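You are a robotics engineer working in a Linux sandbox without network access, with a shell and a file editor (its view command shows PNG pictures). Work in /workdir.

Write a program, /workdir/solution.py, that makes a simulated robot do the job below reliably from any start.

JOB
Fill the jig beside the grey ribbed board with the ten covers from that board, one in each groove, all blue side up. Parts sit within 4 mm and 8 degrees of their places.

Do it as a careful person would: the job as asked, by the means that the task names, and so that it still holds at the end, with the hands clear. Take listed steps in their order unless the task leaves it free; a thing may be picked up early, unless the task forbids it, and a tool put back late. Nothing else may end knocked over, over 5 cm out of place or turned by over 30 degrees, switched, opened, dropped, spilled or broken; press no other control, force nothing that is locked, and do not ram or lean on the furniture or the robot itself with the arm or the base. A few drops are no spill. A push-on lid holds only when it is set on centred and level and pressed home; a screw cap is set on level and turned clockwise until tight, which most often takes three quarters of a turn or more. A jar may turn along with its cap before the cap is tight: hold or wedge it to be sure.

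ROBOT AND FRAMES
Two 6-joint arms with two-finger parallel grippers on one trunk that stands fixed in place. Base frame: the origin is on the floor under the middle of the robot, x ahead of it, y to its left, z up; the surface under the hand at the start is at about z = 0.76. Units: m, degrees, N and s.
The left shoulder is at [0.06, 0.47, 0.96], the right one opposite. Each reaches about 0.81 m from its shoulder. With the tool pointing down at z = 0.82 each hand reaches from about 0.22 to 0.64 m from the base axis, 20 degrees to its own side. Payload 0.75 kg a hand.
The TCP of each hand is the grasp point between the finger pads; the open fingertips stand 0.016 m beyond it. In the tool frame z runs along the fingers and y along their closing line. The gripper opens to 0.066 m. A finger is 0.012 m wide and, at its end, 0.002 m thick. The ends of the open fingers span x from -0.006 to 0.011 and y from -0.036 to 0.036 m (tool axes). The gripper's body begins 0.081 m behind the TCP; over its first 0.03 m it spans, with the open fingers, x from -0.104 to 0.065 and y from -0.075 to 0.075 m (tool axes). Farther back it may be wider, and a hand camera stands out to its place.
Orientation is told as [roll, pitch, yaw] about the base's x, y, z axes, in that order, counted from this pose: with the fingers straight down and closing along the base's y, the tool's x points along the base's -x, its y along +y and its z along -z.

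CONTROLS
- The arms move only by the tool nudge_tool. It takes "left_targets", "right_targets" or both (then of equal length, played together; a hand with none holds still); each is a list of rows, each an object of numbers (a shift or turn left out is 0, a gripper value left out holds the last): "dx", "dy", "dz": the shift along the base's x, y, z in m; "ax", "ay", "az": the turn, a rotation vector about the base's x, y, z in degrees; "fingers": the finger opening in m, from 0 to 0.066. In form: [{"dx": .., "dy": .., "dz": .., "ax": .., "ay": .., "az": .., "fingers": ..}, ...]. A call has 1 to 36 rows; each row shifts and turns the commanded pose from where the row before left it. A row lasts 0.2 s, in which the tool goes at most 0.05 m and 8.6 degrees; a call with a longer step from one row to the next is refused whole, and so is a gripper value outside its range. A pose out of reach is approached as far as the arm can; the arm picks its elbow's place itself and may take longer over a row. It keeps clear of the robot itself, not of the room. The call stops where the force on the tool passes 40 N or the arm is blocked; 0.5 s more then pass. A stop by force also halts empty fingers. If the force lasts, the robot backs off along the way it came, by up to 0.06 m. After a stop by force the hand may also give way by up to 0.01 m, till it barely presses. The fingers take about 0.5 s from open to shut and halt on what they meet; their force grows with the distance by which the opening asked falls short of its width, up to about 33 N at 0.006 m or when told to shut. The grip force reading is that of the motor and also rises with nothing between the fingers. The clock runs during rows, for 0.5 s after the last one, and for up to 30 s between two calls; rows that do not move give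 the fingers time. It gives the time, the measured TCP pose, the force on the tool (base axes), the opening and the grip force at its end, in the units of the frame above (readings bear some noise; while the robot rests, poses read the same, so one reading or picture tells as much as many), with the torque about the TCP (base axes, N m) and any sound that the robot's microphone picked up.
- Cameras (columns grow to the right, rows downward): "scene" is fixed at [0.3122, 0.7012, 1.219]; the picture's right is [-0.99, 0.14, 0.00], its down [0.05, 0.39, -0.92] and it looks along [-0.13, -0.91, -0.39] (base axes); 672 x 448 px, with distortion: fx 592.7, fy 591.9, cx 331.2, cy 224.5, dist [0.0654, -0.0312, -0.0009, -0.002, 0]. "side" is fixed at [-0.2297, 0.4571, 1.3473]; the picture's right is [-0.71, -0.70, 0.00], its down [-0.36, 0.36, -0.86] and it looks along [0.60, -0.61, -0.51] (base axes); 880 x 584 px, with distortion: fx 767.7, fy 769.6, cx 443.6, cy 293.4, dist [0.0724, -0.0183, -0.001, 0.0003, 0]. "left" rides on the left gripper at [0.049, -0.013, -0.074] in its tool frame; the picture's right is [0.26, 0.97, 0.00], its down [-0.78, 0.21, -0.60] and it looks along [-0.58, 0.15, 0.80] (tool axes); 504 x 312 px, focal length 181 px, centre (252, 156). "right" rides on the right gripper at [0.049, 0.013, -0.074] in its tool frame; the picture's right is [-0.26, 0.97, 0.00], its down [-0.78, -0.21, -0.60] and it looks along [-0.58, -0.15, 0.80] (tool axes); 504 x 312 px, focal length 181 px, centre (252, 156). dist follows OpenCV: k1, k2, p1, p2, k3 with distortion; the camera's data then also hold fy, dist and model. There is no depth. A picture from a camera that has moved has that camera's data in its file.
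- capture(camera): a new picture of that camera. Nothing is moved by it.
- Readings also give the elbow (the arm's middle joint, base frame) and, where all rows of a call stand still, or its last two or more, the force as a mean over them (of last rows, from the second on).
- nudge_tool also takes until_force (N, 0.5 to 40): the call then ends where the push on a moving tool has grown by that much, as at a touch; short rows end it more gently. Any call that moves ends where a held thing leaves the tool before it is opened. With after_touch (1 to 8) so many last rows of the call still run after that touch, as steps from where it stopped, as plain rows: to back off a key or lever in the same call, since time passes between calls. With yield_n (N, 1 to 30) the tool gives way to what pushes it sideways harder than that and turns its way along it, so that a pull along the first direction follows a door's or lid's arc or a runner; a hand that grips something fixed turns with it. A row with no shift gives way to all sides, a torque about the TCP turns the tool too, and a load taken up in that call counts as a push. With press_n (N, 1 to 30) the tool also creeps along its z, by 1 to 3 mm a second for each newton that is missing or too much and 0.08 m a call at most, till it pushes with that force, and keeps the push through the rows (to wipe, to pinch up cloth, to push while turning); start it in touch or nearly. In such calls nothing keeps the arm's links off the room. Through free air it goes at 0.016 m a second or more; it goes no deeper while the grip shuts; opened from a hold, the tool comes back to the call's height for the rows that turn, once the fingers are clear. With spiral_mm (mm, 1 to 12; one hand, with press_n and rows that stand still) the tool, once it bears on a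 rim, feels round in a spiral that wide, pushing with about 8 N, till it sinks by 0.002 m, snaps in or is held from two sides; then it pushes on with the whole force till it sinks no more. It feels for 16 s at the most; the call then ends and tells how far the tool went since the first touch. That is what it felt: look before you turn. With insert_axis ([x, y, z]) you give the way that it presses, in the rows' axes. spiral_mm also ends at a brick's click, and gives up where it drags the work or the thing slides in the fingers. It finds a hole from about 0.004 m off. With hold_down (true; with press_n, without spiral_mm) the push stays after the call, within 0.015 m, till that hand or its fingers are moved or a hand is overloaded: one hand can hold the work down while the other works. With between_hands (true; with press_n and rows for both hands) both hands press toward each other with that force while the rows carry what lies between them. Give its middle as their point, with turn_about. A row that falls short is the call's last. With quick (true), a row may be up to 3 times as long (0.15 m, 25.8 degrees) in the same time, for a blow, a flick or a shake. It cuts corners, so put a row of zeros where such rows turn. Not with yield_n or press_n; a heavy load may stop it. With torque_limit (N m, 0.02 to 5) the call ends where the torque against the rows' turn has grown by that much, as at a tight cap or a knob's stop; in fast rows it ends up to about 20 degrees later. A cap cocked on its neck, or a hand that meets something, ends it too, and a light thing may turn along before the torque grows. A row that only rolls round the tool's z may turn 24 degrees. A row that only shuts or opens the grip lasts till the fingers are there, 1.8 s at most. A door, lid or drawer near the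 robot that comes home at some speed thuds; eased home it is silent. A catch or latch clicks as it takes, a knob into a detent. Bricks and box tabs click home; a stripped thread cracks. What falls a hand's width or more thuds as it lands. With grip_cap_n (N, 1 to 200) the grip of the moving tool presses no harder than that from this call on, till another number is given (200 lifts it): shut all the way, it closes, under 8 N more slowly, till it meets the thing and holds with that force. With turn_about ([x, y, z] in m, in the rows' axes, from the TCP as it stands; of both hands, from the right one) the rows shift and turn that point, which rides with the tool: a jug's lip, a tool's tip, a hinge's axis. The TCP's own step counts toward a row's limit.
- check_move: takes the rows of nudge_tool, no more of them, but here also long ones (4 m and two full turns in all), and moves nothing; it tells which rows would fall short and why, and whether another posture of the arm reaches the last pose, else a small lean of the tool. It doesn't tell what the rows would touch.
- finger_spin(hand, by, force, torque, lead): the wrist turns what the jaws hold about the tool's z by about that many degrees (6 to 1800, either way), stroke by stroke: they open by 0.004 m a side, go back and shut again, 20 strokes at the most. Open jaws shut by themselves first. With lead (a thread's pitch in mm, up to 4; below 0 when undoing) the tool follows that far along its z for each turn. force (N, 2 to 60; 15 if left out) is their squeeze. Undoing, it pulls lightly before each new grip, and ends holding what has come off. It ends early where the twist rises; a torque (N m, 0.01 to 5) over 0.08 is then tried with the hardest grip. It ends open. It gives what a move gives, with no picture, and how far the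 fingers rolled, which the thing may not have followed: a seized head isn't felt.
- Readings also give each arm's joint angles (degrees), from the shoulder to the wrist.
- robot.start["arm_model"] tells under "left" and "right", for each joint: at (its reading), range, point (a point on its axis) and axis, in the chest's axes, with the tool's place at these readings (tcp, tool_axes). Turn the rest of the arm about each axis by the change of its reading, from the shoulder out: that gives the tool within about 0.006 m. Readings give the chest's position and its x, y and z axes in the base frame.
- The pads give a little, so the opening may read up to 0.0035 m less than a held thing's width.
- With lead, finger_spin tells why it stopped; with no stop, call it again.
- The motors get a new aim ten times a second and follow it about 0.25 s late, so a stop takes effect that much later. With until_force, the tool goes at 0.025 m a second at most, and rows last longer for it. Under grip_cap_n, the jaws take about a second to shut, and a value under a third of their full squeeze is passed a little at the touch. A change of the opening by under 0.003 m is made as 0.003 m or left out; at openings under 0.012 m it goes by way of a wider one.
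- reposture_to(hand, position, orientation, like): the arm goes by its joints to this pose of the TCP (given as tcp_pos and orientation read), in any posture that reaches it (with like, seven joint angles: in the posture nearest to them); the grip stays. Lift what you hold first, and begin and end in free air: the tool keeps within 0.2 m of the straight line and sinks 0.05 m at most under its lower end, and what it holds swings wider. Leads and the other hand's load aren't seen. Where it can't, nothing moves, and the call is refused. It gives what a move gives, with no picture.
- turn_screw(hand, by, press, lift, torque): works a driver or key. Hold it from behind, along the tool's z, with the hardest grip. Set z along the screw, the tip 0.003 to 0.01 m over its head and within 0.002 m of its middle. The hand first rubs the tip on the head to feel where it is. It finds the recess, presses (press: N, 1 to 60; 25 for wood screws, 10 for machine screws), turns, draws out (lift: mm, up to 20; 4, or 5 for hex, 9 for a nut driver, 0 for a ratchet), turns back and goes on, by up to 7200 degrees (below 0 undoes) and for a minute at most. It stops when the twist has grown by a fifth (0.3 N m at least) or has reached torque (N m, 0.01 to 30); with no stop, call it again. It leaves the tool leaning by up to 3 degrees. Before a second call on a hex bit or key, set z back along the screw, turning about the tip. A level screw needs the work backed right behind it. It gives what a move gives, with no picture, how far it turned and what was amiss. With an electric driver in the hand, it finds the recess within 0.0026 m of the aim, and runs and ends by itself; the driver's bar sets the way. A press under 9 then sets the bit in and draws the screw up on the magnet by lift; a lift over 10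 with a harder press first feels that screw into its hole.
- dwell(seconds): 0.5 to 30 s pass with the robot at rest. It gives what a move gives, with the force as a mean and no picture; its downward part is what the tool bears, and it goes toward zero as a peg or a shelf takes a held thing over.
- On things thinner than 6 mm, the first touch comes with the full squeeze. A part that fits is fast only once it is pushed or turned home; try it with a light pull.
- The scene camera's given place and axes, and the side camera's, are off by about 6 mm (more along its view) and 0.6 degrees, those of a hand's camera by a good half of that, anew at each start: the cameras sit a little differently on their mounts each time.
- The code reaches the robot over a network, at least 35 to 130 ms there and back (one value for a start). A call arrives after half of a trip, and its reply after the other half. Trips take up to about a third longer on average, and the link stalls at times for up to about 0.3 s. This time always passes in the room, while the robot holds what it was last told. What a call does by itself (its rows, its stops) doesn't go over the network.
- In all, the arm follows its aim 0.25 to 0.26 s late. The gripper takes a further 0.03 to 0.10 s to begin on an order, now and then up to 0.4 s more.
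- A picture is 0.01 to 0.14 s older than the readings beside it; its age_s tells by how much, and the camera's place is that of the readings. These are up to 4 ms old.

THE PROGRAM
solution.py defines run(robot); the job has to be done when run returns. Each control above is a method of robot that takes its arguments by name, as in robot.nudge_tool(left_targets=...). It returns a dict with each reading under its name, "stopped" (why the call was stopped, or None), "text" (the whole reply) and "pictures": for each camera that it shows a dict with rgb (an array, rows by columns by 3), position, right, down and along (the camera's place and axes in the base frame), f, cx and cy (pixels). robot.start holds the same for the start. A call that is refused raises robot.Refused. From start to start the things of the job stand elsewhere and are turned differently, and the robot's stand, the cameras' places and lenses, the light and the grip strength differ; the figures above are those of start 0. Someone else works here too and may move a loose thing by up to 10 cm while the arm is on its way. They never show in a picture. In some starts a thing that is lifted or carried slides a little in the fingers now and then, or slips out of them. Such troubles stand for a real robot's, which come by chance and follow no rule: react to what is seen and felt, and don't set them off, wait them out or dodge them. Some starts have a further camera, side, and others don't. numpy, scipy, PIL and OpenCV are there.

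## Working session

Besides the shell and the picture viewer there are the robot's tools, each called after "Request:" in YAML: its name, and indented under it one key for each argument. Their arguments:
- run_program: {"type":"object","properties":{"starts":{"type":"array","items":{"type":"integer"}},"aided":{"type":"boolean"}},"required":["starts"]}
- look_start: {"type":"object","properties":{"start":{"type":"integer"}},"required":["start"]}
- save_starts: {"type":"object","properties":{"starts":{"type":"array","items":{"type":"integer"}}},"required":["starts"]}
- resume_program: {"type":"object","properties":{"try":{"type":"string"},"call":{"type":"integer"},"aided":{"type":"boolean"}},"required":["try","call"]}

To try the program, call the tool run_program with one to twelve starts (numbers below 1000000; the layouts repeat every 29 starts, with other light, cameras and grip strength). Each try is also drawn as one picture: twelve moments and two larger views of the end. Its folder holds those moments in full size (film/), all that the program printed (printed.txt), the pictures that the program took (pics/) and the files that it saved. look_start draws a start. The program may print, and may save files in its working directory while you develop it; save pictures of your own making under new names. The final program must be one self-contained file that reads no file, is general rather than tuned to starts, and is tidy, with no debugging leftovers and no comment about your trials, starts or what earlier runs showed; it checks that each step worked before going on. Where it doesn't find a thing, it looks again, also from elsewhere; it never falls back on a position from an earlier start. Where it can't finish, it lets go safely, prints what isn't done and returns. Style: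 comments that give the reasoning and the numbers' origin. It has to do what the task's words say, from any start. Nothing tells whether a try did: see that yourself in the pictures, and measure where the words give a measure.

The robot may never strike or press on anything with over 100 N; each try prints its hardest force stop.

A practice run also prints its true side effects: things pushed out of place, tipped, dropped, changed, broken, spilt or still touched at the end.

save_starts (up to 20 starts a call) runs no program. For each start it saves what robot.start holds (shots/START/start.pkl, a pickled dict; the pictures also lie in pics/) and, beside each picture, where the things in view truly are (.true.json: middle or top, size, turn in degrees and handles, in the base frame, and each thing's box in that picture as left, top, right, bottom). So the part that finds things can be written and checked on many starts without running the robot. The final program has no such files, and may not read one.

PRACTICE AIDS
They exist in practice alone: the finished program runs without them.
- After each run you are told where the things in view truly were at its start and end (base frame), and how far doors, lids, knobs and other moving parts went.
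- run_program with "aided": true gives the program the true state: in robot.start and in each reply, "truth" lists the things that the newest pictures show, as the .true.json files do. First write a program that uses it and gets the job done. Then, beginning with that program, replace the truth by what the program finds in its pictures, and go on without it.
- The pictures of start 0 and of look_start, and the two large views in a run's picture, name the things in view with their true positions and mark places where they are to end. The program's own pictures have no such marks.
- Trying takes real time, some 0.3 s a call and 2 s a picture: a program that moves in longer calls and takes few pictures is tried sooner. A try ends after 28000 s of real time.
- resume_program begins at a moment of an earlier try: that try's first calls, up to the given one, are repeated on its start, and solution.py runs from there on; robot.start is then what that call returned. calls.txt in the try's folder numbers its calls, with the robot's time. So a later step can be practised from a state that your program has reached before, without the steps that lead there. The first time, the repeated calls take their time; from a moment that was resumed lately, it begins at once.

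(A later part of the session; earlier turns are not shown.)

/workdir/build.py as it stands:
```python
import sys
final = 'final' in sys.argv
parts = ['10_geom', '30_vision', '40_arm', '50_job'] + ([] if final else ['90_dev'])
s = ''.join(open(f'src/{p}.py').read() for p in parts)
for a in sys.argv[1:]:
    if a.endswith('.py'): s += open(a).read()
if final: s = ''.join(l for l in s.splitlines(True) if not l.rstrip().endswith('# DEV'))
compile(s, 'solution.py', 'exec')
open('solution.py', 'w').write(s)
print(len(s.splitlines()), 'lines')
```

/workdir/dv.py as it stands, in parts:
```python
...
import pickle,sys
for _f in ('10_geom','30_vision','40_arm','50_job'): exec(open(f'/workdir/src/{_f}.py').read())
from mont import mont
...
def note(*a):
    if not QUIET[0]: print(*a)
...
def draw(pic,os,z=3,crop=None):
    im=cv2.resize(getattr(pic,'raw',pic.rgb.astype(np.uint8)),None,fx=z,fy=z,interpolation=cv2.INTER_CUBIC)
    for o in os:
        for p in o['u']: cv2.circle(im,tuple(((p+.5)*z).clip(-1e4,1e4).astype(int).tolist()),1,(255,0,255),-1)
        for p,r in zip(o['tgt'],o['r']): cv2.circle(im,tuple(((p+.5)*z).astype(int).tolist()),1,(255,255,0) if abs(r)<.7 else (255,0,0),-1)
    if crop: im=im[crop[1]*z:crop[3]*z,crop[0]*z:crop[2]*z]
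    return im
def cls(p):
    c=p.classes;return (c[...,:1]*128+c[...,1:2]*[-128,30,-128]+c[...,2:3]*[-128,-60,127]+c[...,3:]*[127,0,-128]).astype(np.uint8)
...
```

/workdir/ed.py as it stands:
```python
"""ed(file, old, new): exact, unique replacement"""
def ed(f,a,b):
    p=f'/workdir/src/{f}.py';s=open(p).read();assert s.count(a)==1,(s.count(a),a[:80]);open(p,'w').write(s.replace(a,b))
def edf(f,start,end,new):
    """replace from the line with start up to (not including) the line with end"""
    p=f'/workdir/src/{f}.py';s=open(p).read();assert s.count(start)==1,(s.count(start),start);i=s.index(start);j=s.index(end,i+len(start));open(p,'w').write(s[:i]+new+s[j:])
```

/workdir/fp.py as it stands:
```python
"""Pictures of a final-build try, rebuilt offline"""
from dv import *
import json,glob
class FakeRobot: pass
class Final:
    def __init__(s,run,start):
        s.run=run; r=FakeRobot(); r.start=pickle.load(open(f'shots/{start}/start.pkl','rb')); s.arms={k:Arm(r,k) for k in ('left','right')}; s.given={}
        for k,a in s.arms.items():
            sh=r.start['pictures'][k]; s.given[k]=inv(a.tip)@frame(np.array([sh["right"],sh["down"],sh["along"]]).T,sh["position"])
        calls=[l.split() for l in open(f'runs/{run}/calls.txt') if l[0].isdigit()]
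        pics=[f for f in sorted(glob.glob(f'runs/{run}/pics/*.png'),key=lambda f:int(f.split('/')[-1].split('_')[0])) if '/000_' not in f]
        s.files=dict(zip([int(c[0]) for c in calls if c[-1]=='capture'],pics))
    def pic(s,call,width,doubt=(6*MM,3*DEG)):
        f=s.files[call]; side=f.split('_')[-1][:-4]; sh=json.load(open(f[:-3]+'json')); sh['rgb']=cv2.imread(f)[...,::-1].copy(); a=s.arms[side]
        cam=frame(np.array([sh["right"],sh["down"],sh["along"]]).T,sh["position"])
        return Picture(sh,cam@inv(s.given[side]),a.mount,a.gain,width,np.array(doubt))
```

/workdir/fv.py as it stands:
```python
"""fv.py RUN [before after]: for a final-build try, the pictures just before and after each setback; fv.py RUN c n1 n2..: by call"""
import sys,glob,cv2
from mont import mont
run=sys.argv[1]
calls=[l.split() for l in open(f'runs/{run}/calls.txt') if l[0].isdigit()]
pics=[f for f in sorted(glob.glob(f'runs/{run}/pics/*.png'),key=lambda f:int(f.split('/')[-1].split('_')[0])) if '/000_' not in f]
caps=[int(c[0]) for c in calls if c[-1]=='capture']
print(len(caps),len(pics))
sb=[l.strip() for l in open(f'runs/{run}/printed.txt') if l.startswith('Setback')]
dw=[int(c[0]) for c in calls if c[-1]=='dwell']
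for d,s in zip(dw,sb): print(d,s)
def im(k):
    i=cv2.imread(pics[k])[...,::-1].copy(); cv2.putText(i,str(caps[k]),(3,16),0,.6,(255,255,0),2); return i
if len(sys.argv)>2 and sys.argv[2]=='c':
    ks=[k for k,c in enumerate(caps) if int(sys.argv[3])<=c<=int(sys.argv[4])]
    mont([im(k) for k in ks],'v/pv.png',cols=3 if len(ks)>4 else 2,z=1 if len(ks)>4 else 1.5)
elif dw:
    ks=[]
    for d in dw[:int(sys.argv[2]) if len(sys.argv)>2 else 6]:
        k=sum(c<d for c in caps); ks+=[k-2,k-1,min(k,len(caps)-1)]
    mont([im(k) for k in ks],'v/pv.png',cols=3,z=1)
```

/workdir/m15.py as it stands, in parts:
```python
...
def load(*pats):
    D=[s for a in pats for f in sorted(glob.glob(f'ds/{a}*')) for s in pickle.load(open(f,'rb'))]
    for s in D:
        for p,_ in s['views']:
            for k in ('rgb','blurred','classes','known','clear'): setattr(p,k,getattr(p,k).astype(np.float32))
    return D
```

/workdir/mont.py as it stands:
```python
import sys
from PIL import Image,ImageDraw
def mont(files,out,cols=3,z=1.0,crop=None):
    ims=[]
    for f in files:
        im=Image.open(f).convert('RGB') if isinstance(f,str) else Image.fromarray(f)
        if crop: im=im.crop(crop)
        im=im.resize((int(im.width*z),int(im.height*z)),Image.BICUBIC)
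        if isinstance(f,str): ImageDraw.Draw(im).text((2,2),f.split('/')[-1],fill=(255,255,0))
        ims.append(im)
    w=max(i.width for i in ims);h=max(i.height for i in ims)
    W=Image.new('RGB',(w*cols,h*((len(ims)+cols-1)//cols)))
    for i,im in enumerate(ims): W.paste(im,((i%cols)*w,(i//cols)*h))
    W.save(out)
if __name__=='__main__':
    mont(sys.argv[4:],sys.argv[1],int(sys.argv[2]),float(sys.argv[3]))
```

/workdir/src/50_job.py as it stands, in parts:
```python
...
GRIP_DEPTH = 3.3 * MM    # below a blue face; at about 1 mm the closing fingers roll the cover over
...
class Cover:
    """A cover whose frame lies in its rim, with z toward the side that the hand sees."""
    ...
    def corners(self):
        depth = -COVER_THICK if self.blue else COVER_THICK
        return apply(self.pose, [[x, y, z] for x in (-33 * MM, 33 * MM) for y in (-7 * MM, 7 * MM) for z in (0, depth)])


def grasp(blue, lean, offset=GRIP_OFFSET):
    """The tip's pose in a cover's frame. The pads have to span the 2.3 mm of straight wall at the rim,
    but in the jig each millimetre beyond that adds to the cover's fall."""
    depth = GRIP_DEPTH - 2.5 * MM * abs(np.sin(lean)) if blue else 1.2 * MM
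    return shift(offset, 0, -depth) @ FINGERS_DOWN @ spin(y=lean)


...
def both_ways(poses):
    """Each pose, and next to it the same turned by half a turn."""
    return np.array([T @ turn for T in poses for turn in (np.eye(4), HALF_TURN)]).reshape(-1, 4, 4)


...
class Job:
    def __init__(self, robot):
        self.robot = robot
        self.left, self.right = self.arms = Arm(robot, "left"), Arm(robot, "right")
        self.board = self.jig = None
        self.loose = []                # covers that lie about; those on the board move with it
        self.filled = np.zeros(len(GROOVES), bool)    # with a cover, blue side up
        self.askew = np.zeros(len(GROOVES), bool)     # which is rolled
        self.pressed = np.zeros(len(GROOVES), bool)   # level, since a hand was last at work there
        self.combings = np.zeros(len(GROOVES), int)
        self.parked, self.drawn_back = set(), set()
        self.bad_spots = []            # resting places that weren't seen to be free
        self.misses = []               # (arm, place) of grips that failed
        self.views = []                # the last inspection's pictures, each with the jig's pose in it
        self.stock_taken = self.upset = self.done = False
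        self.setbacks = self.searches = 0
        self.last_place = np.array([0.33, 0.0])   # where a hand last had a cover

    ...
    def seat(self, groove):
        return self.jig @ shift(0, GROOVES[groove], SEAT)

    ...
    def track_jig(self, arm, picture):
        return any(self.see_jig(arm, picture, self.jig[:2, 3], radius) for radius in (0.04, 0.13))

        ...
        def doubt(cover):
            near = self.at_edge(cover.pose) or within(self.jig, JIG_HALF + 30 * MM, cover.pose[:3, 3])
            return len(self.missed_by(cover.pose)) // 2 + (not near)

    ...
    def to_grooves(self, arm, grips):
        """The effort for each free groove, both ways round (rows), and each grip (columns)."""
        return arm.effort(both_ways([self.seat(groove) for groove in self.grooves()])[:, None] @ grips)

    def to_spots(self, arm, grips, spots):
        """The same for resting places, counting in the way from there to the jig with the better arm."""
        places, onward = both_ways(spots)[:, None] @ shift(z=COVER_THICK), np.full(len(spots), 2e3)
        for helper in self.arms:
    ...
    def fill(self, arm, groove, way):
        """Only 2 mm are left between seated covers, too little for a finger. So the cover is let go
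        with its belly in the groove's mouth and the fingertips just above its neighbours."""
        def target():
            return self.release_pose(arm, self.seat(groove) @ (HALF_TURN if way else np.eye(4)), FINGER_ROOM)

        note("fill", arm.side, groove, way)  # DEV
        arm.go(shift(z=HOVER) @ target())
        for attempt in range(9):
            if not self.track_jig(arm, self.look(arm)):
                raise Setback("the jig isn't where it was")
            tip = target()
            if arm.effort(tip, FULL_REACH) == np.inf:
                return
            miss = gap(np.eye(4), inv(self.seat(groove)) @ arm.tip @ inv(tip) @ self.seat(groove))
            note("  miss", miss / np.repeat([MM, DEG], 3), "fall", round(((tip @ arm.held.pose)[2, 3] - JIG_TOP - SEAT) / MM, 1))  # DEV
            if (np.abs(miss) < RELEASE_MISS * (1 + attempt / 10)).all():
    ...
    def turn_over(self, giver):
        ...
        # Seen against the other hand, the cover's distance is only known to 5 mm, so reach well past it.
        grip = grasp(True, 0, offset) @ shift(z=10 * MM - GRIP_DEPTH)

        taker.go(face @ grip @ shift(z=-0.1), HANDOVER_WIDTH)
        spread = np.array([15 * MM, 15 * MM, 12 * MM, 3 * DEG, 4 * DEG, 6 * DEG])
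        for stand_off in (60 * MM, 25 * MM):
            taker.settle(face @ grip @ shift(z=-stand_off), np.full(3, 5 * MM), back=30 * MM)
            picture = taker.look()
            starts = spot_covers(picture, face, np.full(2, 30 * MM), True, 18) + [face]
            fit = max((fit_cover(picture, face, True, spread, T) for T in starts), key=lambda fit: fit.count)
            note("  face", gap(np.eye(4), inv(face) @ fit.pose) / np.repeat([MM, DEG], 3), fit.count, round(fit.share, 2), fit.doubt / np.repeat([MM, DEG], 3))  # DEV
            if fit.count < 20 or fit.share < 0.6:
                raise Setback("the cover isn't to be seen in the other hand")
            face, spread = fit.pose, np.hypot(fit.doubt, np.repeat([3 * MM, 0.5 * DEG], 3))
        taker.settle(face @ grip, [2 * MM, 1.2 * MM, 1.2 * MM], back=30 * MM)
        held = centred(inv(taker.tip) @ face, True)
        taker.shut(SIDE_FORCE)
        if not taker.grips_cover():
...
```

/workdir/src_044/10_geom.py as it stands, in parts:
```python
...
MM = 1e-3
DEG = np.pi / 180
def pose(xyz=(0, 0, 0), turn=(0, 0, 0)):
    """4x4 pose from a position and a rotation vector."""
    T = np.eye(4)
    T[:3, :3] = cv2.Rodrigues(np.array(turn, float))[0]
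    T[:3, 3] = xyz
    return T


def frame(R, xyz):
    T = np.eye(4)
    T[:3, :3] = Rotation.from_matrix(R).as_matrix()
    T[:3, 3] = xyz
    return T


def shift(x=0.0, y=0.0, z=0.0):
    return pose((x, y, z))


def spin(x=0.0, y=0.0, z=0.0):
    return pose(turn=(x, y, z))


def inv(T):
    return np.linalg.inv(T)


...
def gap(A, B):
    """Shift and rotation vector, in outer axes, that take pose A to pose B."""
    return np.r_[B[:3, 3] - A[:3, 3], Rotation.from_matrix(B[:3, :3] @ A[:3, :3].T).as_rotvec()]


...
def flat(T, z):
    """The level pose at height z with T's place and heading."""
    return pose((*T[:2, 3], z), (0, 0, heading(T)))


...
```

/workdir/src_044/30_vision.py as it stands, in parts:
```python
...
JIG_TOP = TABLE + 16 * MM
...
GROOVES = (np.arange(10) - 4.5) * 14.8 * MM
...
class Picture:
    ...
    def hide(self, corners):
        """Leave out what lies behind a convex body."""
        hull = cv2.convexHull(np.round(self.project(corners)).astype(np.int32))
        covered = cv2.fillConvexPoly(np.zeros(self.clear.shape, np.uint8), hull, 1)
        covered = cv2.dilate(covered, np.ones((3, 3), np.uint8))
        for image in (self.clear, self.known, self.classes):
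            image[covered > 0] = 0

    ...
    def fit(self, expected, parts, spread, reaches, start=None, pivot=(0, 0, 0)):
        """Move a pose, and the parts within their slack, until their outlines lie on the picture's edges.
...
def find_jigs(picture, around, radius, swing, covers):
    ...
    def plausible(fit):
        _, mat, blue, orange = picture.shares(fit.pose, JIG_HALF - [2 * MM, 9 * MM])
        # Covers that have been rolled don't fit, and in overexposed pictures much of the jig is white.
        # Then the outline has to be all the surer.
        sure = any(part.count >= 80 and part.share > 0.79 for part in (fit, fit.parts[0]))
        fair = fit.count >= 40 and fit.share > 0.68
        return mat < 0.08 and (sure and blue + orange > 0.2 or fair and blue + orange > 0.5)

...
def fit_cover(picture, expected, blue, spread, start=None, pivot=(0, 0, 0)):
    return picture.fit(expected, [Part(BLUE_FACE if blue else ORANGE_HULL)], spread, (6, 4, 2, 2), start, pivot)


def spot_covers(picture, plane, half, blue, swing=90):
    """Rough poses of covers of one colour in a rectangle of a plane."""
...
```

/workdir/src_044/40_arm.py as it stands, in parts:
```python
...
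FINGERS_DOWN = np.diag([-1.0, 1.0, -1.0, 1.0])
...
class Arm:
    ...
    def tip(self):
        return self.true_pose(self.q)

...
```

View /workdir/v/pv.png

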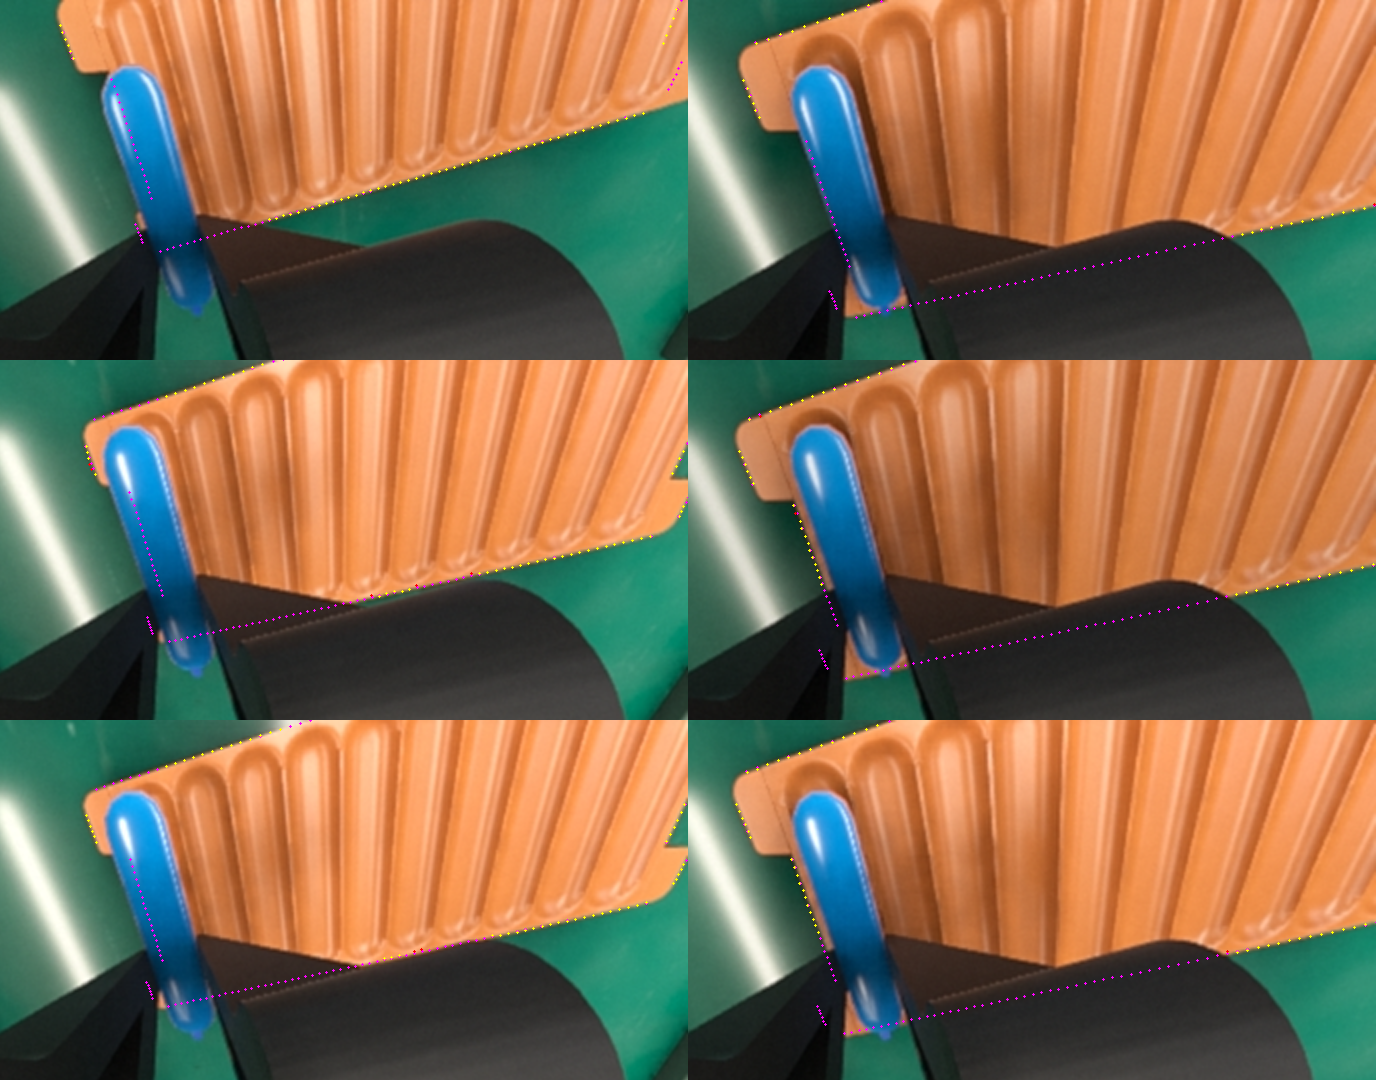

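```bash
cd /workdir && python3 - <<'E'
import pickle,glob,numpy as np
f={}
for p in glob.glob('shots/*/start.pkl'):
    s=pickle.load(open(p,'rb')); f[int(p.split('/')[1])]=[s['pictures'][k]['f'] for k in ('left','right')]
a=np.array(list(f.values())); print(np.percentile(a,[0,10,50,90,100]),f[120],f[106],f[118],sorted(f,key=lambda k:-max(f[k]))[:8],[f[k] for k in sorted(f,key=lambda k:-max(f[k]))[:8]])
E
python3 fv.py 045_start120 c 1555 1580 | head -1
```

```text
[180.8 180.8 180.8 180.8 180.8] [180.8, 180.8] [180.8, 180.8] [180.8, 180.8] [3, 56, 102, 54, 106, 39, 23, 33] [[180.8, 180.8], [180.8, 180.8], [180.8, 180.8], [180.8, 180.8], [180.8, 180.8], [180.8, 180.8], [180.8, 180.8], [180.8, 180.8]]
521 521
```

View /workdir/v/pv.png

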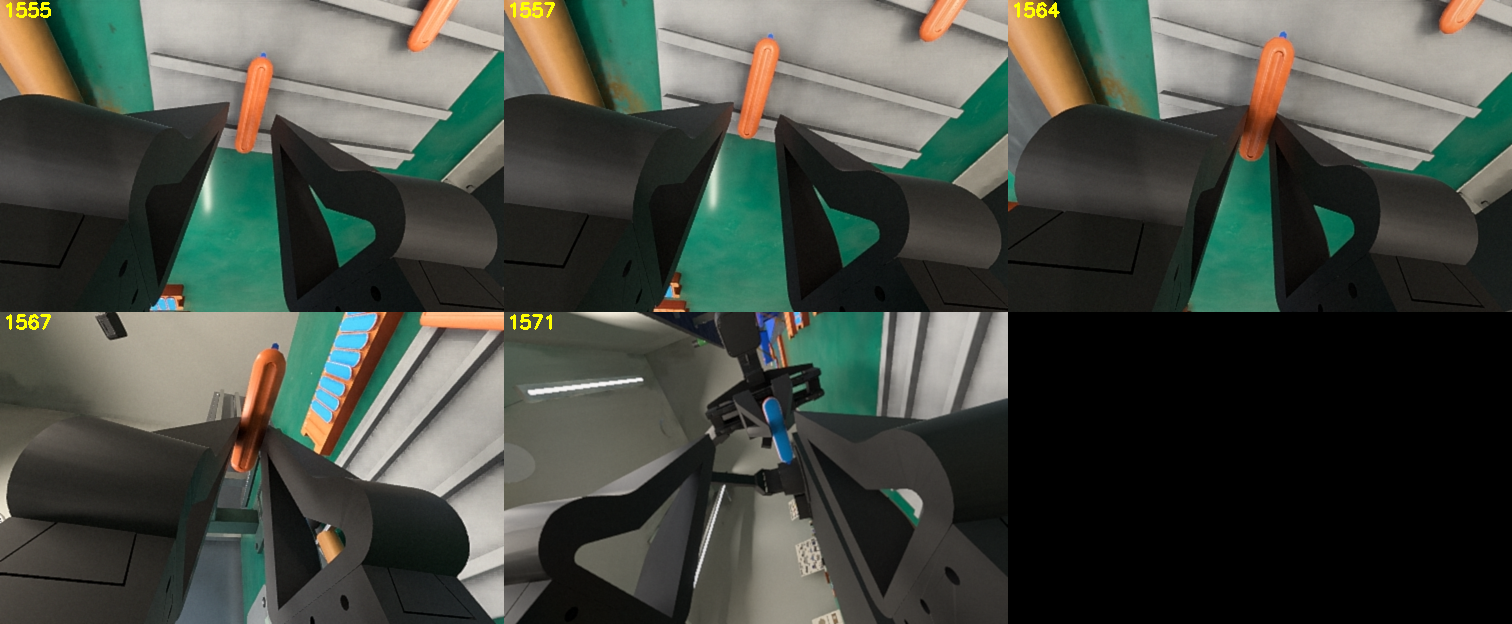

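```bash
cd /workdir && cat > n10.py <<'E'
from fp import *
F=Final('045_start120',120)
p=F.pic(1571,.045)
os=[]
for off in (9,12,16):
    grip=grasp(True,0,off*MM)@shift(z=10*MM-GRIP_DEPTH); face=p.tip@inv(grip@shift(z=-60*MM))
    spread=np.array([15*MM,15*MM,12*MM,3*DEG,4*DEG,6*DEG])
    st=spot_covers(p,face,np.full(2,30*MM),True,18); print([(gap(np.eye(4),inv(face)@T)/U).round() for T in st])
    for T in st+[face]:
        f=fit_cover(p,face,True,spread,T); print('  ',gap(np.eye(4),inv(face)@f.pose)/U,f.count,round(f.share,2)); os.append(draw(p,[p.debug],4,(210,60,330,180)))
os.append(cv2.resize(cls(p),None,fx=4,fy=4,interpolation=0)[240:720,840:1320])
mont(os[:3]+os[-1:],'v/pv.png',cols=4,z=1)
E
python3 n10.py
```

```text
[array([39., 15.,  0.,  0., -0.,  6.])]
   [37.82 14.34  2.36 -0.17 -0.38  5.03] 46 0.79
   [ 0.  0. -0.  0. -0.  0.] 0 0.0
[array([33., 13.,  0.,  0., -0.,  6.])]
   [36.86 13.99  2.48 -0.09 -0.89  4.96] 33 0.57
   [ 0. -0.  0.  0. -0.  0.] 0 0.0
[array([35., 13., -0.,  0., -0.,  6.])]
   [40.37 13.92  2.48 -0.03 -0.93  4.92] 32 0.55
   [ 0.  0. -0.  0. -0.  0.] 0 0.0
```

View /workdir/v/pv.png

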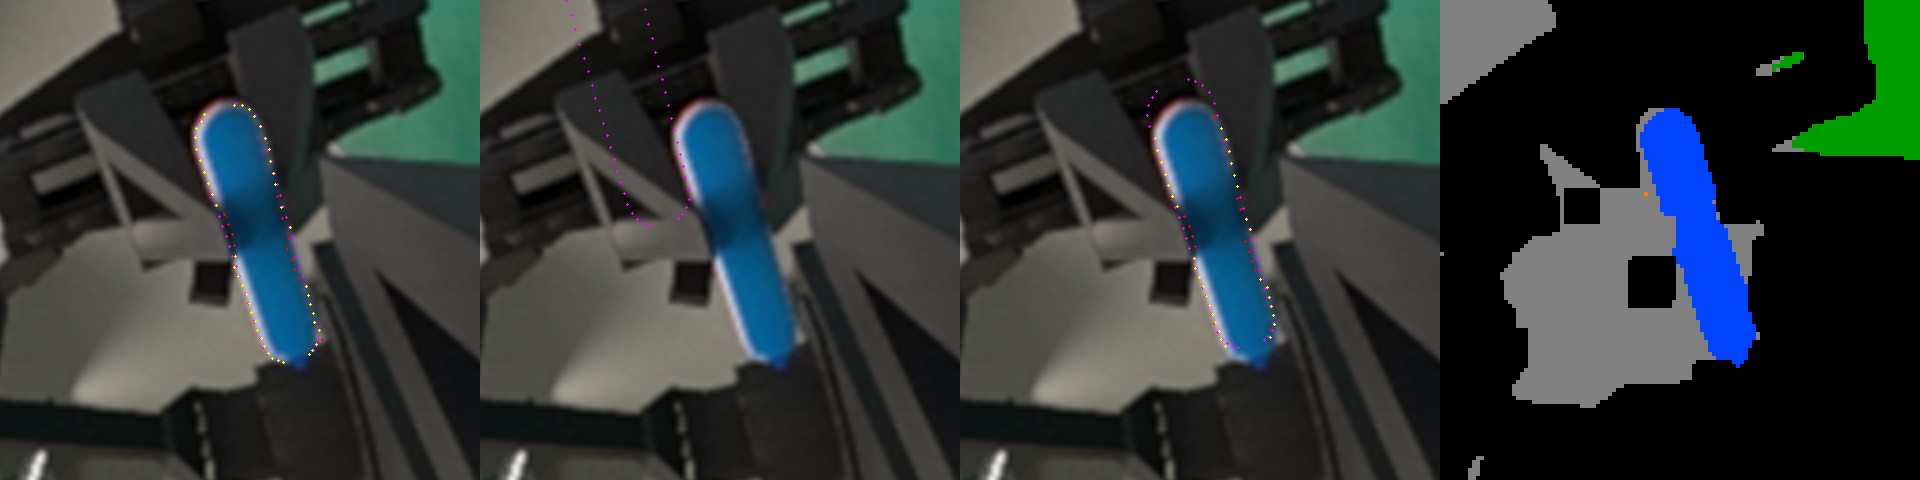

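```bash
cd /workdir && export OMP_NUM_THREADS=1 OPENBLAS_NUM_THREADS=1; python3 - <<'E'
from ed import *
ed('30_vision','''        fair = fit.count >= 40 and fit.share > 0.68
''','''        # From over an end groove one corner may be all that shows. That will do if it fixes the jig where it was.
        fixed = np.linalg.norm(fit.pose[:2, 3] - around[:2, 3]) < 7 * MM and fit.doubt[:2].max() < 1.2 * MM
        fair = fit.count >= 40 and fit.share > 0.68 or fit.count >= 20 and fit.share > 0.8 and fixed
''')
ed('50_job','''        self.combings = np.zeros(len(GROOVES), int)
''','''        self.combings = np.zeros(len(GROOVES), int)
        self.tries = np.zeros((len(GROOVES), 2), int)   # to fill each groove, either way round
''')
ed('50_job','''        """The effort for each free groove, both ways round (rows), and each grip (columns)."""
        return arm.effort(both_ways([self.seat(groove) for groove in self.grooves()])[:, None] @ grips)
''','''        """The effort for each free groove, both ways round (rows), and each grip (columns).
        What has been tried in vain counts more, so that the same isn't tried over and over."""
        grooves = self.grooves()
        effort = arm.effort(both_ways([self.seat(groove) for groove in grooves])[:, None] @ grips)
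        return effort + 10 * self.tries[grooves].reshape(-1, 1)
''')
ed('50_job','''        note("fill", arm.side, groove, way)  # DEV
''','''        note("fill", arm.side, groove, way)  # DEV
        self.tries[groove, way] += 1
''')
ed('50_job','''            starts = spot_covers(picture, face, np.full(2, 30 * MM), True, 18) + [face]
''','''            # With their hands level, the two arms disagree by up to 45 mm.
            starts = spot_covers(picture, face, np.full(2, 60 * MM), True, 18) + [face]
''')
E
python3 - <<'E'
from dv import *
print(np.zeros((10,2),int)[[]].reshape(-1,1).shape)
E
sed -i 's/np.full(2,30\*MM)/np.full(2,60*MM)/' n10.py; python3 n10.py
cat > n11.py <<'E'
from fp import *
F=Final('045_start120',120)
class A:
    def level(s,p,fit,h): s.fit=fit; return fit.pose
sb=[int(l.split()[0]) for l in open('runs/045_start120/calls.txt') if l.strip().endswith('dwell')][:32]
caps=sorted(F.files)
for d in sb:
    c=[k for k in caps if k<d][-2:]; J=Job.__new__(Job); J.jig=pose((.372,-.07,JIG_TOP),(0,0,-83*DEG)); J.filled=J.askew=np.zeros(10,bool); arm=F.arms['right']; T=None; r=[]
    for k in c:
        p=F.pic(k,.012,(2.5*MM,2*DEG) if T is None else (1.2*MM,1*DEG))
        if T is not None: p.tip=frame(T[0]@p.tip[:3,:3],p.tip[:3,3]+[0,0,T[1]])
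        p.hide(Cover(p.tip@FINGERS_DOWN@shift(-9*MM,0,2.5*MM),True).corners()); tip=p.tip.copy(); arm.tilt=np.eye(4); arm.lift=0
        a=A(); ok=J.track_jig(a,p)
        if ok:
            f=a.fit; r.append((k,int(f.count),round(float(f.share),2),(f.pose[:3,3]/MM).round(1).tolist()))
            turn=spin(*np.cross(f.pose[:3,2],[0,0,1])); ch=shift(*tip[:3,3])@turn@inv(shift(*tip[:3,3])); T=(turn[:3,:3],JIG_TOP-(ch@f.pose)[2,3]); J.jig=flat(ch@f.pose,JIG_TOP)
        else: r.append((k,None))
    print(r)
E
python3 n11.py
```

```text
(0, 1)
[array([41., 15.,  0.,  0., -0.,  6.])]
   [37.72 14.33  2.41 -0.25 -0.54  5.02] 46 0.79
   [ 0.  0. -0.  0. -0.  0.] 0 0.0
[array([44., 15.,  0.,  0., -0.,  6.])]
   [40.62 14.34  2.59 -0.11 -0.47  5.02] 48 0.83
   [ 0. -0.  0.  0. -0.  0.] 0 0.0
[array([47., 15., -0.,  0., -0.,  6.])]
   [44.68 14.34  2.7  -0.19 -0.17  5.03] 46 0.79
   [ 0.  0. -0.  0. -0.  0.] 0 0.0
[(20, 60, 0.91, [370.5, -71.5, 775.9]), (24, 28, 0.88, [370.5, -70.1, 777.2])]
[(67, 50, 0.93, [372.3, -70.2, 779.3]), (69, 37, 0.86, [369.5, -68.6, 775.7])]
[(114, 49, 0.91, [372.6, -70.0, 779.0]), (116, 38, 0.84, [369.3, -68.8, 775.5])]
[(158, 51, 1.0, [372.3, -70.0, 779.5]), (162, 27, 0.96, [369.4, -67.9, 776.1])]
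[(199, 44, 0.96, [369.7, -69.1, 777.5]), (201, 34, 1.0, [370.5, -68.6, 776.6])]
[(238, 54, 0.93, [373.3, -69.9, 780.3]), (244, 34, 1.0, [371.7, -68.3, 776.3])]
[(283, 51, 0.89, [372.0, -69.9, 779.0]), (287, 38, 0.84, [369.3, -68.6, 775.4])]
[(327, 51, 1.0, [372.2, -70.2, 779.3]), (333, 30, 1.0, [370.7, -68.4, 776.6])]
[(370, 59, 0.97, [372.6, -70.0, 779.4]), (372, 36, 0.86, [369.4, -68.5, 775.6])]
[(413, 45, 0.98, [370.0, -69.0, 778.1]), (417, 31, 0.97, [370.6, -68.3, 776.3])]
[(454, 60, 0.95, [372.0, -69.7, 780.0]), (456, 36, 0.86, [369.4, -68.5, 775.6])]
[(497, 46, 1.0, [370.3, -69.1, 777.9]), (500, 33, 1.0, [370.2, -68.3, 776.4])]
[(540, 45, 0.92, [370.1, -70.0, 777.0]), (545, 31, 1.0, [370.2, -68.7, 777.0])]
[(583, 61, 1.0, [372.0, -69.9, 779.7]), (587, 31, 1.0, [370.8, -68.4, 776.1])]
[(624, 61, 0.94, [372.1, -69.8, 779.2]), (629, 35, 0.83, [369.4, -68.7, 775.7])]
[(677, 43, 0.84, [371.9, -70.1, 779.6]), (679, 38, 0.84, [369.7, -68.8, 775.9])]
[(719, 42, 0.93, [369.9, -70.7, 775.7]), (722, 32, 0.97, [370.4, -68.9, 778.1])]
[(758, 60, 0.97, [372.3, -69.6, 779.8]), (763, 30, 1.0, [370.8, -68.0, 776.0])]
[(800, 60, 0.97, [372.5, -69.7, 779.9]), (809, 34, 0.85, [369.7, -68.5, 776.2])]
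[(850, 39, 0.93, [370.7, -69.8, 777.2]), (852, 31, 0.97, [370.8, -68.6, 777.4])]
[(893, 62, 1.0, [372.8, -69.7, 779.3]), (895, 33, 0.82, [369.6, -68.4, 775.5])]
[(936, 44, 1.0, [369.9, -68.8, 777.8]), (938, 32, 0.97, [370.6, -68.1, 776.7])]
[(980, 43, 0.91, [370.7, -69.6, 777.4]), (984, 38, 0.95, [370.0, -69.4, 775.3])]
[(1023, 62, 0.97, [388.2, -67.5, 780.5]), (1025, 27, 1.0, [387.5, -66.5, 775.8])]
[(1065, 58, 0.91, [372.9, -69.6, 780.1]), (1069, 29, 0.94, [371.4, -68.0, 776.2])]
[(1103, 62, 0.97, [373.2, -69.5, 780.1]), (1106, 29, 0.94, [371.1, -68.5, 775.9])]
[(1146, 46, 0.96, [370.1, -69.1, 777.8]), (1150, 31, 1.0, [370.3, -68.2, 776.4])]
[(1188, 54, 0.93, [373.3, -69.3, 779.3]), (1192, 45, 1.0, [370.2, -68.6, 775.5])]
[(1229, 57, 0.97, [372.5, -70.1, 779.4]), (1231, 33, 1.0, [371.2, -68.1, 776.4])]
[(1269, 60, 0.98, [372.2, -68.7, 780.2]), (1271, 31, 0.97, [371.6, -67.0, 776.0])]
[(1306, 43, 0.91, [372.5, -68.7, 779.3]), (1311, 33, 0.94, [369.6, -66.8, 775.7])]
[(1347, 68, 1.0, [372.3, -68.7, 779.3]), (1350, 34, 0.83, [369.5, -67.3, 775.5])]
```

```bash
cd /workdir && export OMP_NUM_THREADS=1 OPENBLAS_NUM_THREADS=1; for a in 2 5 "2 bad"; do python3 n5.py $a | sed 's/np.float64//g'| cut -c1-400; done; python3 n8.py; python3 build.py final; awk 'length>120' solution.py; grep -n "note(\|trace(\|DEV" solution.py; cp -r src src_046
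```

```text
Counter({'right': 151, 'rough': 3}) cpu 0.22
[('rough', 4, (2.4), 233, 0.88, 3), ('rough', 70, (1.8), 95, 0.98, 0), ('rough', 82, (1.6), 188, 0.9, 2)]
Counter({'right': 144, 'rough': 7, 'wrong': 2, 'none': 1}) cpu 0.24
[('rough', 2, (1.7), 148, 0.97, 1), ('rough', 4, (2.5), 233, 0.88, 3), ('none', 8, 0, 0, 0, 2), ('wrong', 70, (6.7), 85, 0.89, 0), ('wrong', 72, (5.7), 364, 0.98, 5), ('rough', 82, (1.7), 188, 0.9, 2), ('rough', 96, (2.1), 114, 0.95, 0), ('rough', 106, (2.7), 143, 0.96, 0), ('rough', 138, (2.2), 549, 0.95, 7), ('rough', 147, (2.1), 70, 0.95, 0)]
Counter({'right': 149, 'none': 3, 'rough': 2}) cpu 0.32
[('rough', 4, (2.4), 233, 0.68, 3), ('rough', 70, (1.8), 95, 0.39, 0), ('none', 82, 0, 0, 0, 2), ('none', 144, 0, 0, 0, 0), ('none', 147, 0, 0, 0, 0)]
[(('board', 'none'), 210), (('board', 'ok'), 265), (('jig', 'none'), 130), (('jig', 'ok'), 345)]
1756 lines
```

```bash
cd /workdir && python3 build.py final && wc -l solution.py && python3 -m pyflakes solution.py; diff <(cat solution.py) solution_044.py | head -80
```

```text
1756 lines
1756 solution.py
454,456c454
<         # From over an end groove one corner may be all that shows. That will do if it fixes the jig where it was.
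<         fixed = np.linalg.norm(fit.pose[:2, 3] - around[:2, 3]) < 7 * MM and fit.doubt[:2].max() < 1.2 * MM
<         fair = fit.count >= 40 and fit.share > 0.68 or fit.count >= 20 and fit.share > 0.8 and fixed
---
>         fair = fit.count >= 40 and fit.share > 0.68
976d973
<         self.tries = np.zeros((len(GROOVES), 2), int)   # to fill each groove, either way round
1340,1344c1337,1338
<         """The effort for each free groove, both ways round (rows), and each grip (columns).
<         What has been tried in vain counts more, so that the same isn't tried over and over."""
<         grooves = self.grooves()
<         effort = arm.effort(both_ways([self.seat(groove) for groove in grooves])[:, None] @ grips)
<         return effort + 10 * self.tries[grooves].reshape(-1, 1)
---
>         """The effort for each free groove, both ways round (rows), and each grip (columns)."""
>         return arm.effort(both_ways([self.seat(groove) for groove in self.grooves()])[:, None] @ grips)
1541d1534
<         self.tries[groove, way] += 1
1637,1638c1630
<             # With their hands level, the two arms disagree by up to 45 mm.
<             starts = spot_covers(picture, face, np.full(2, 60 * MM), True, 18) + [face]
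---
>             starts = spot_covers(picture, face, np.full(2, 30 * MM), True, 18) + [face]
python3.13: No module named pyflakes
```

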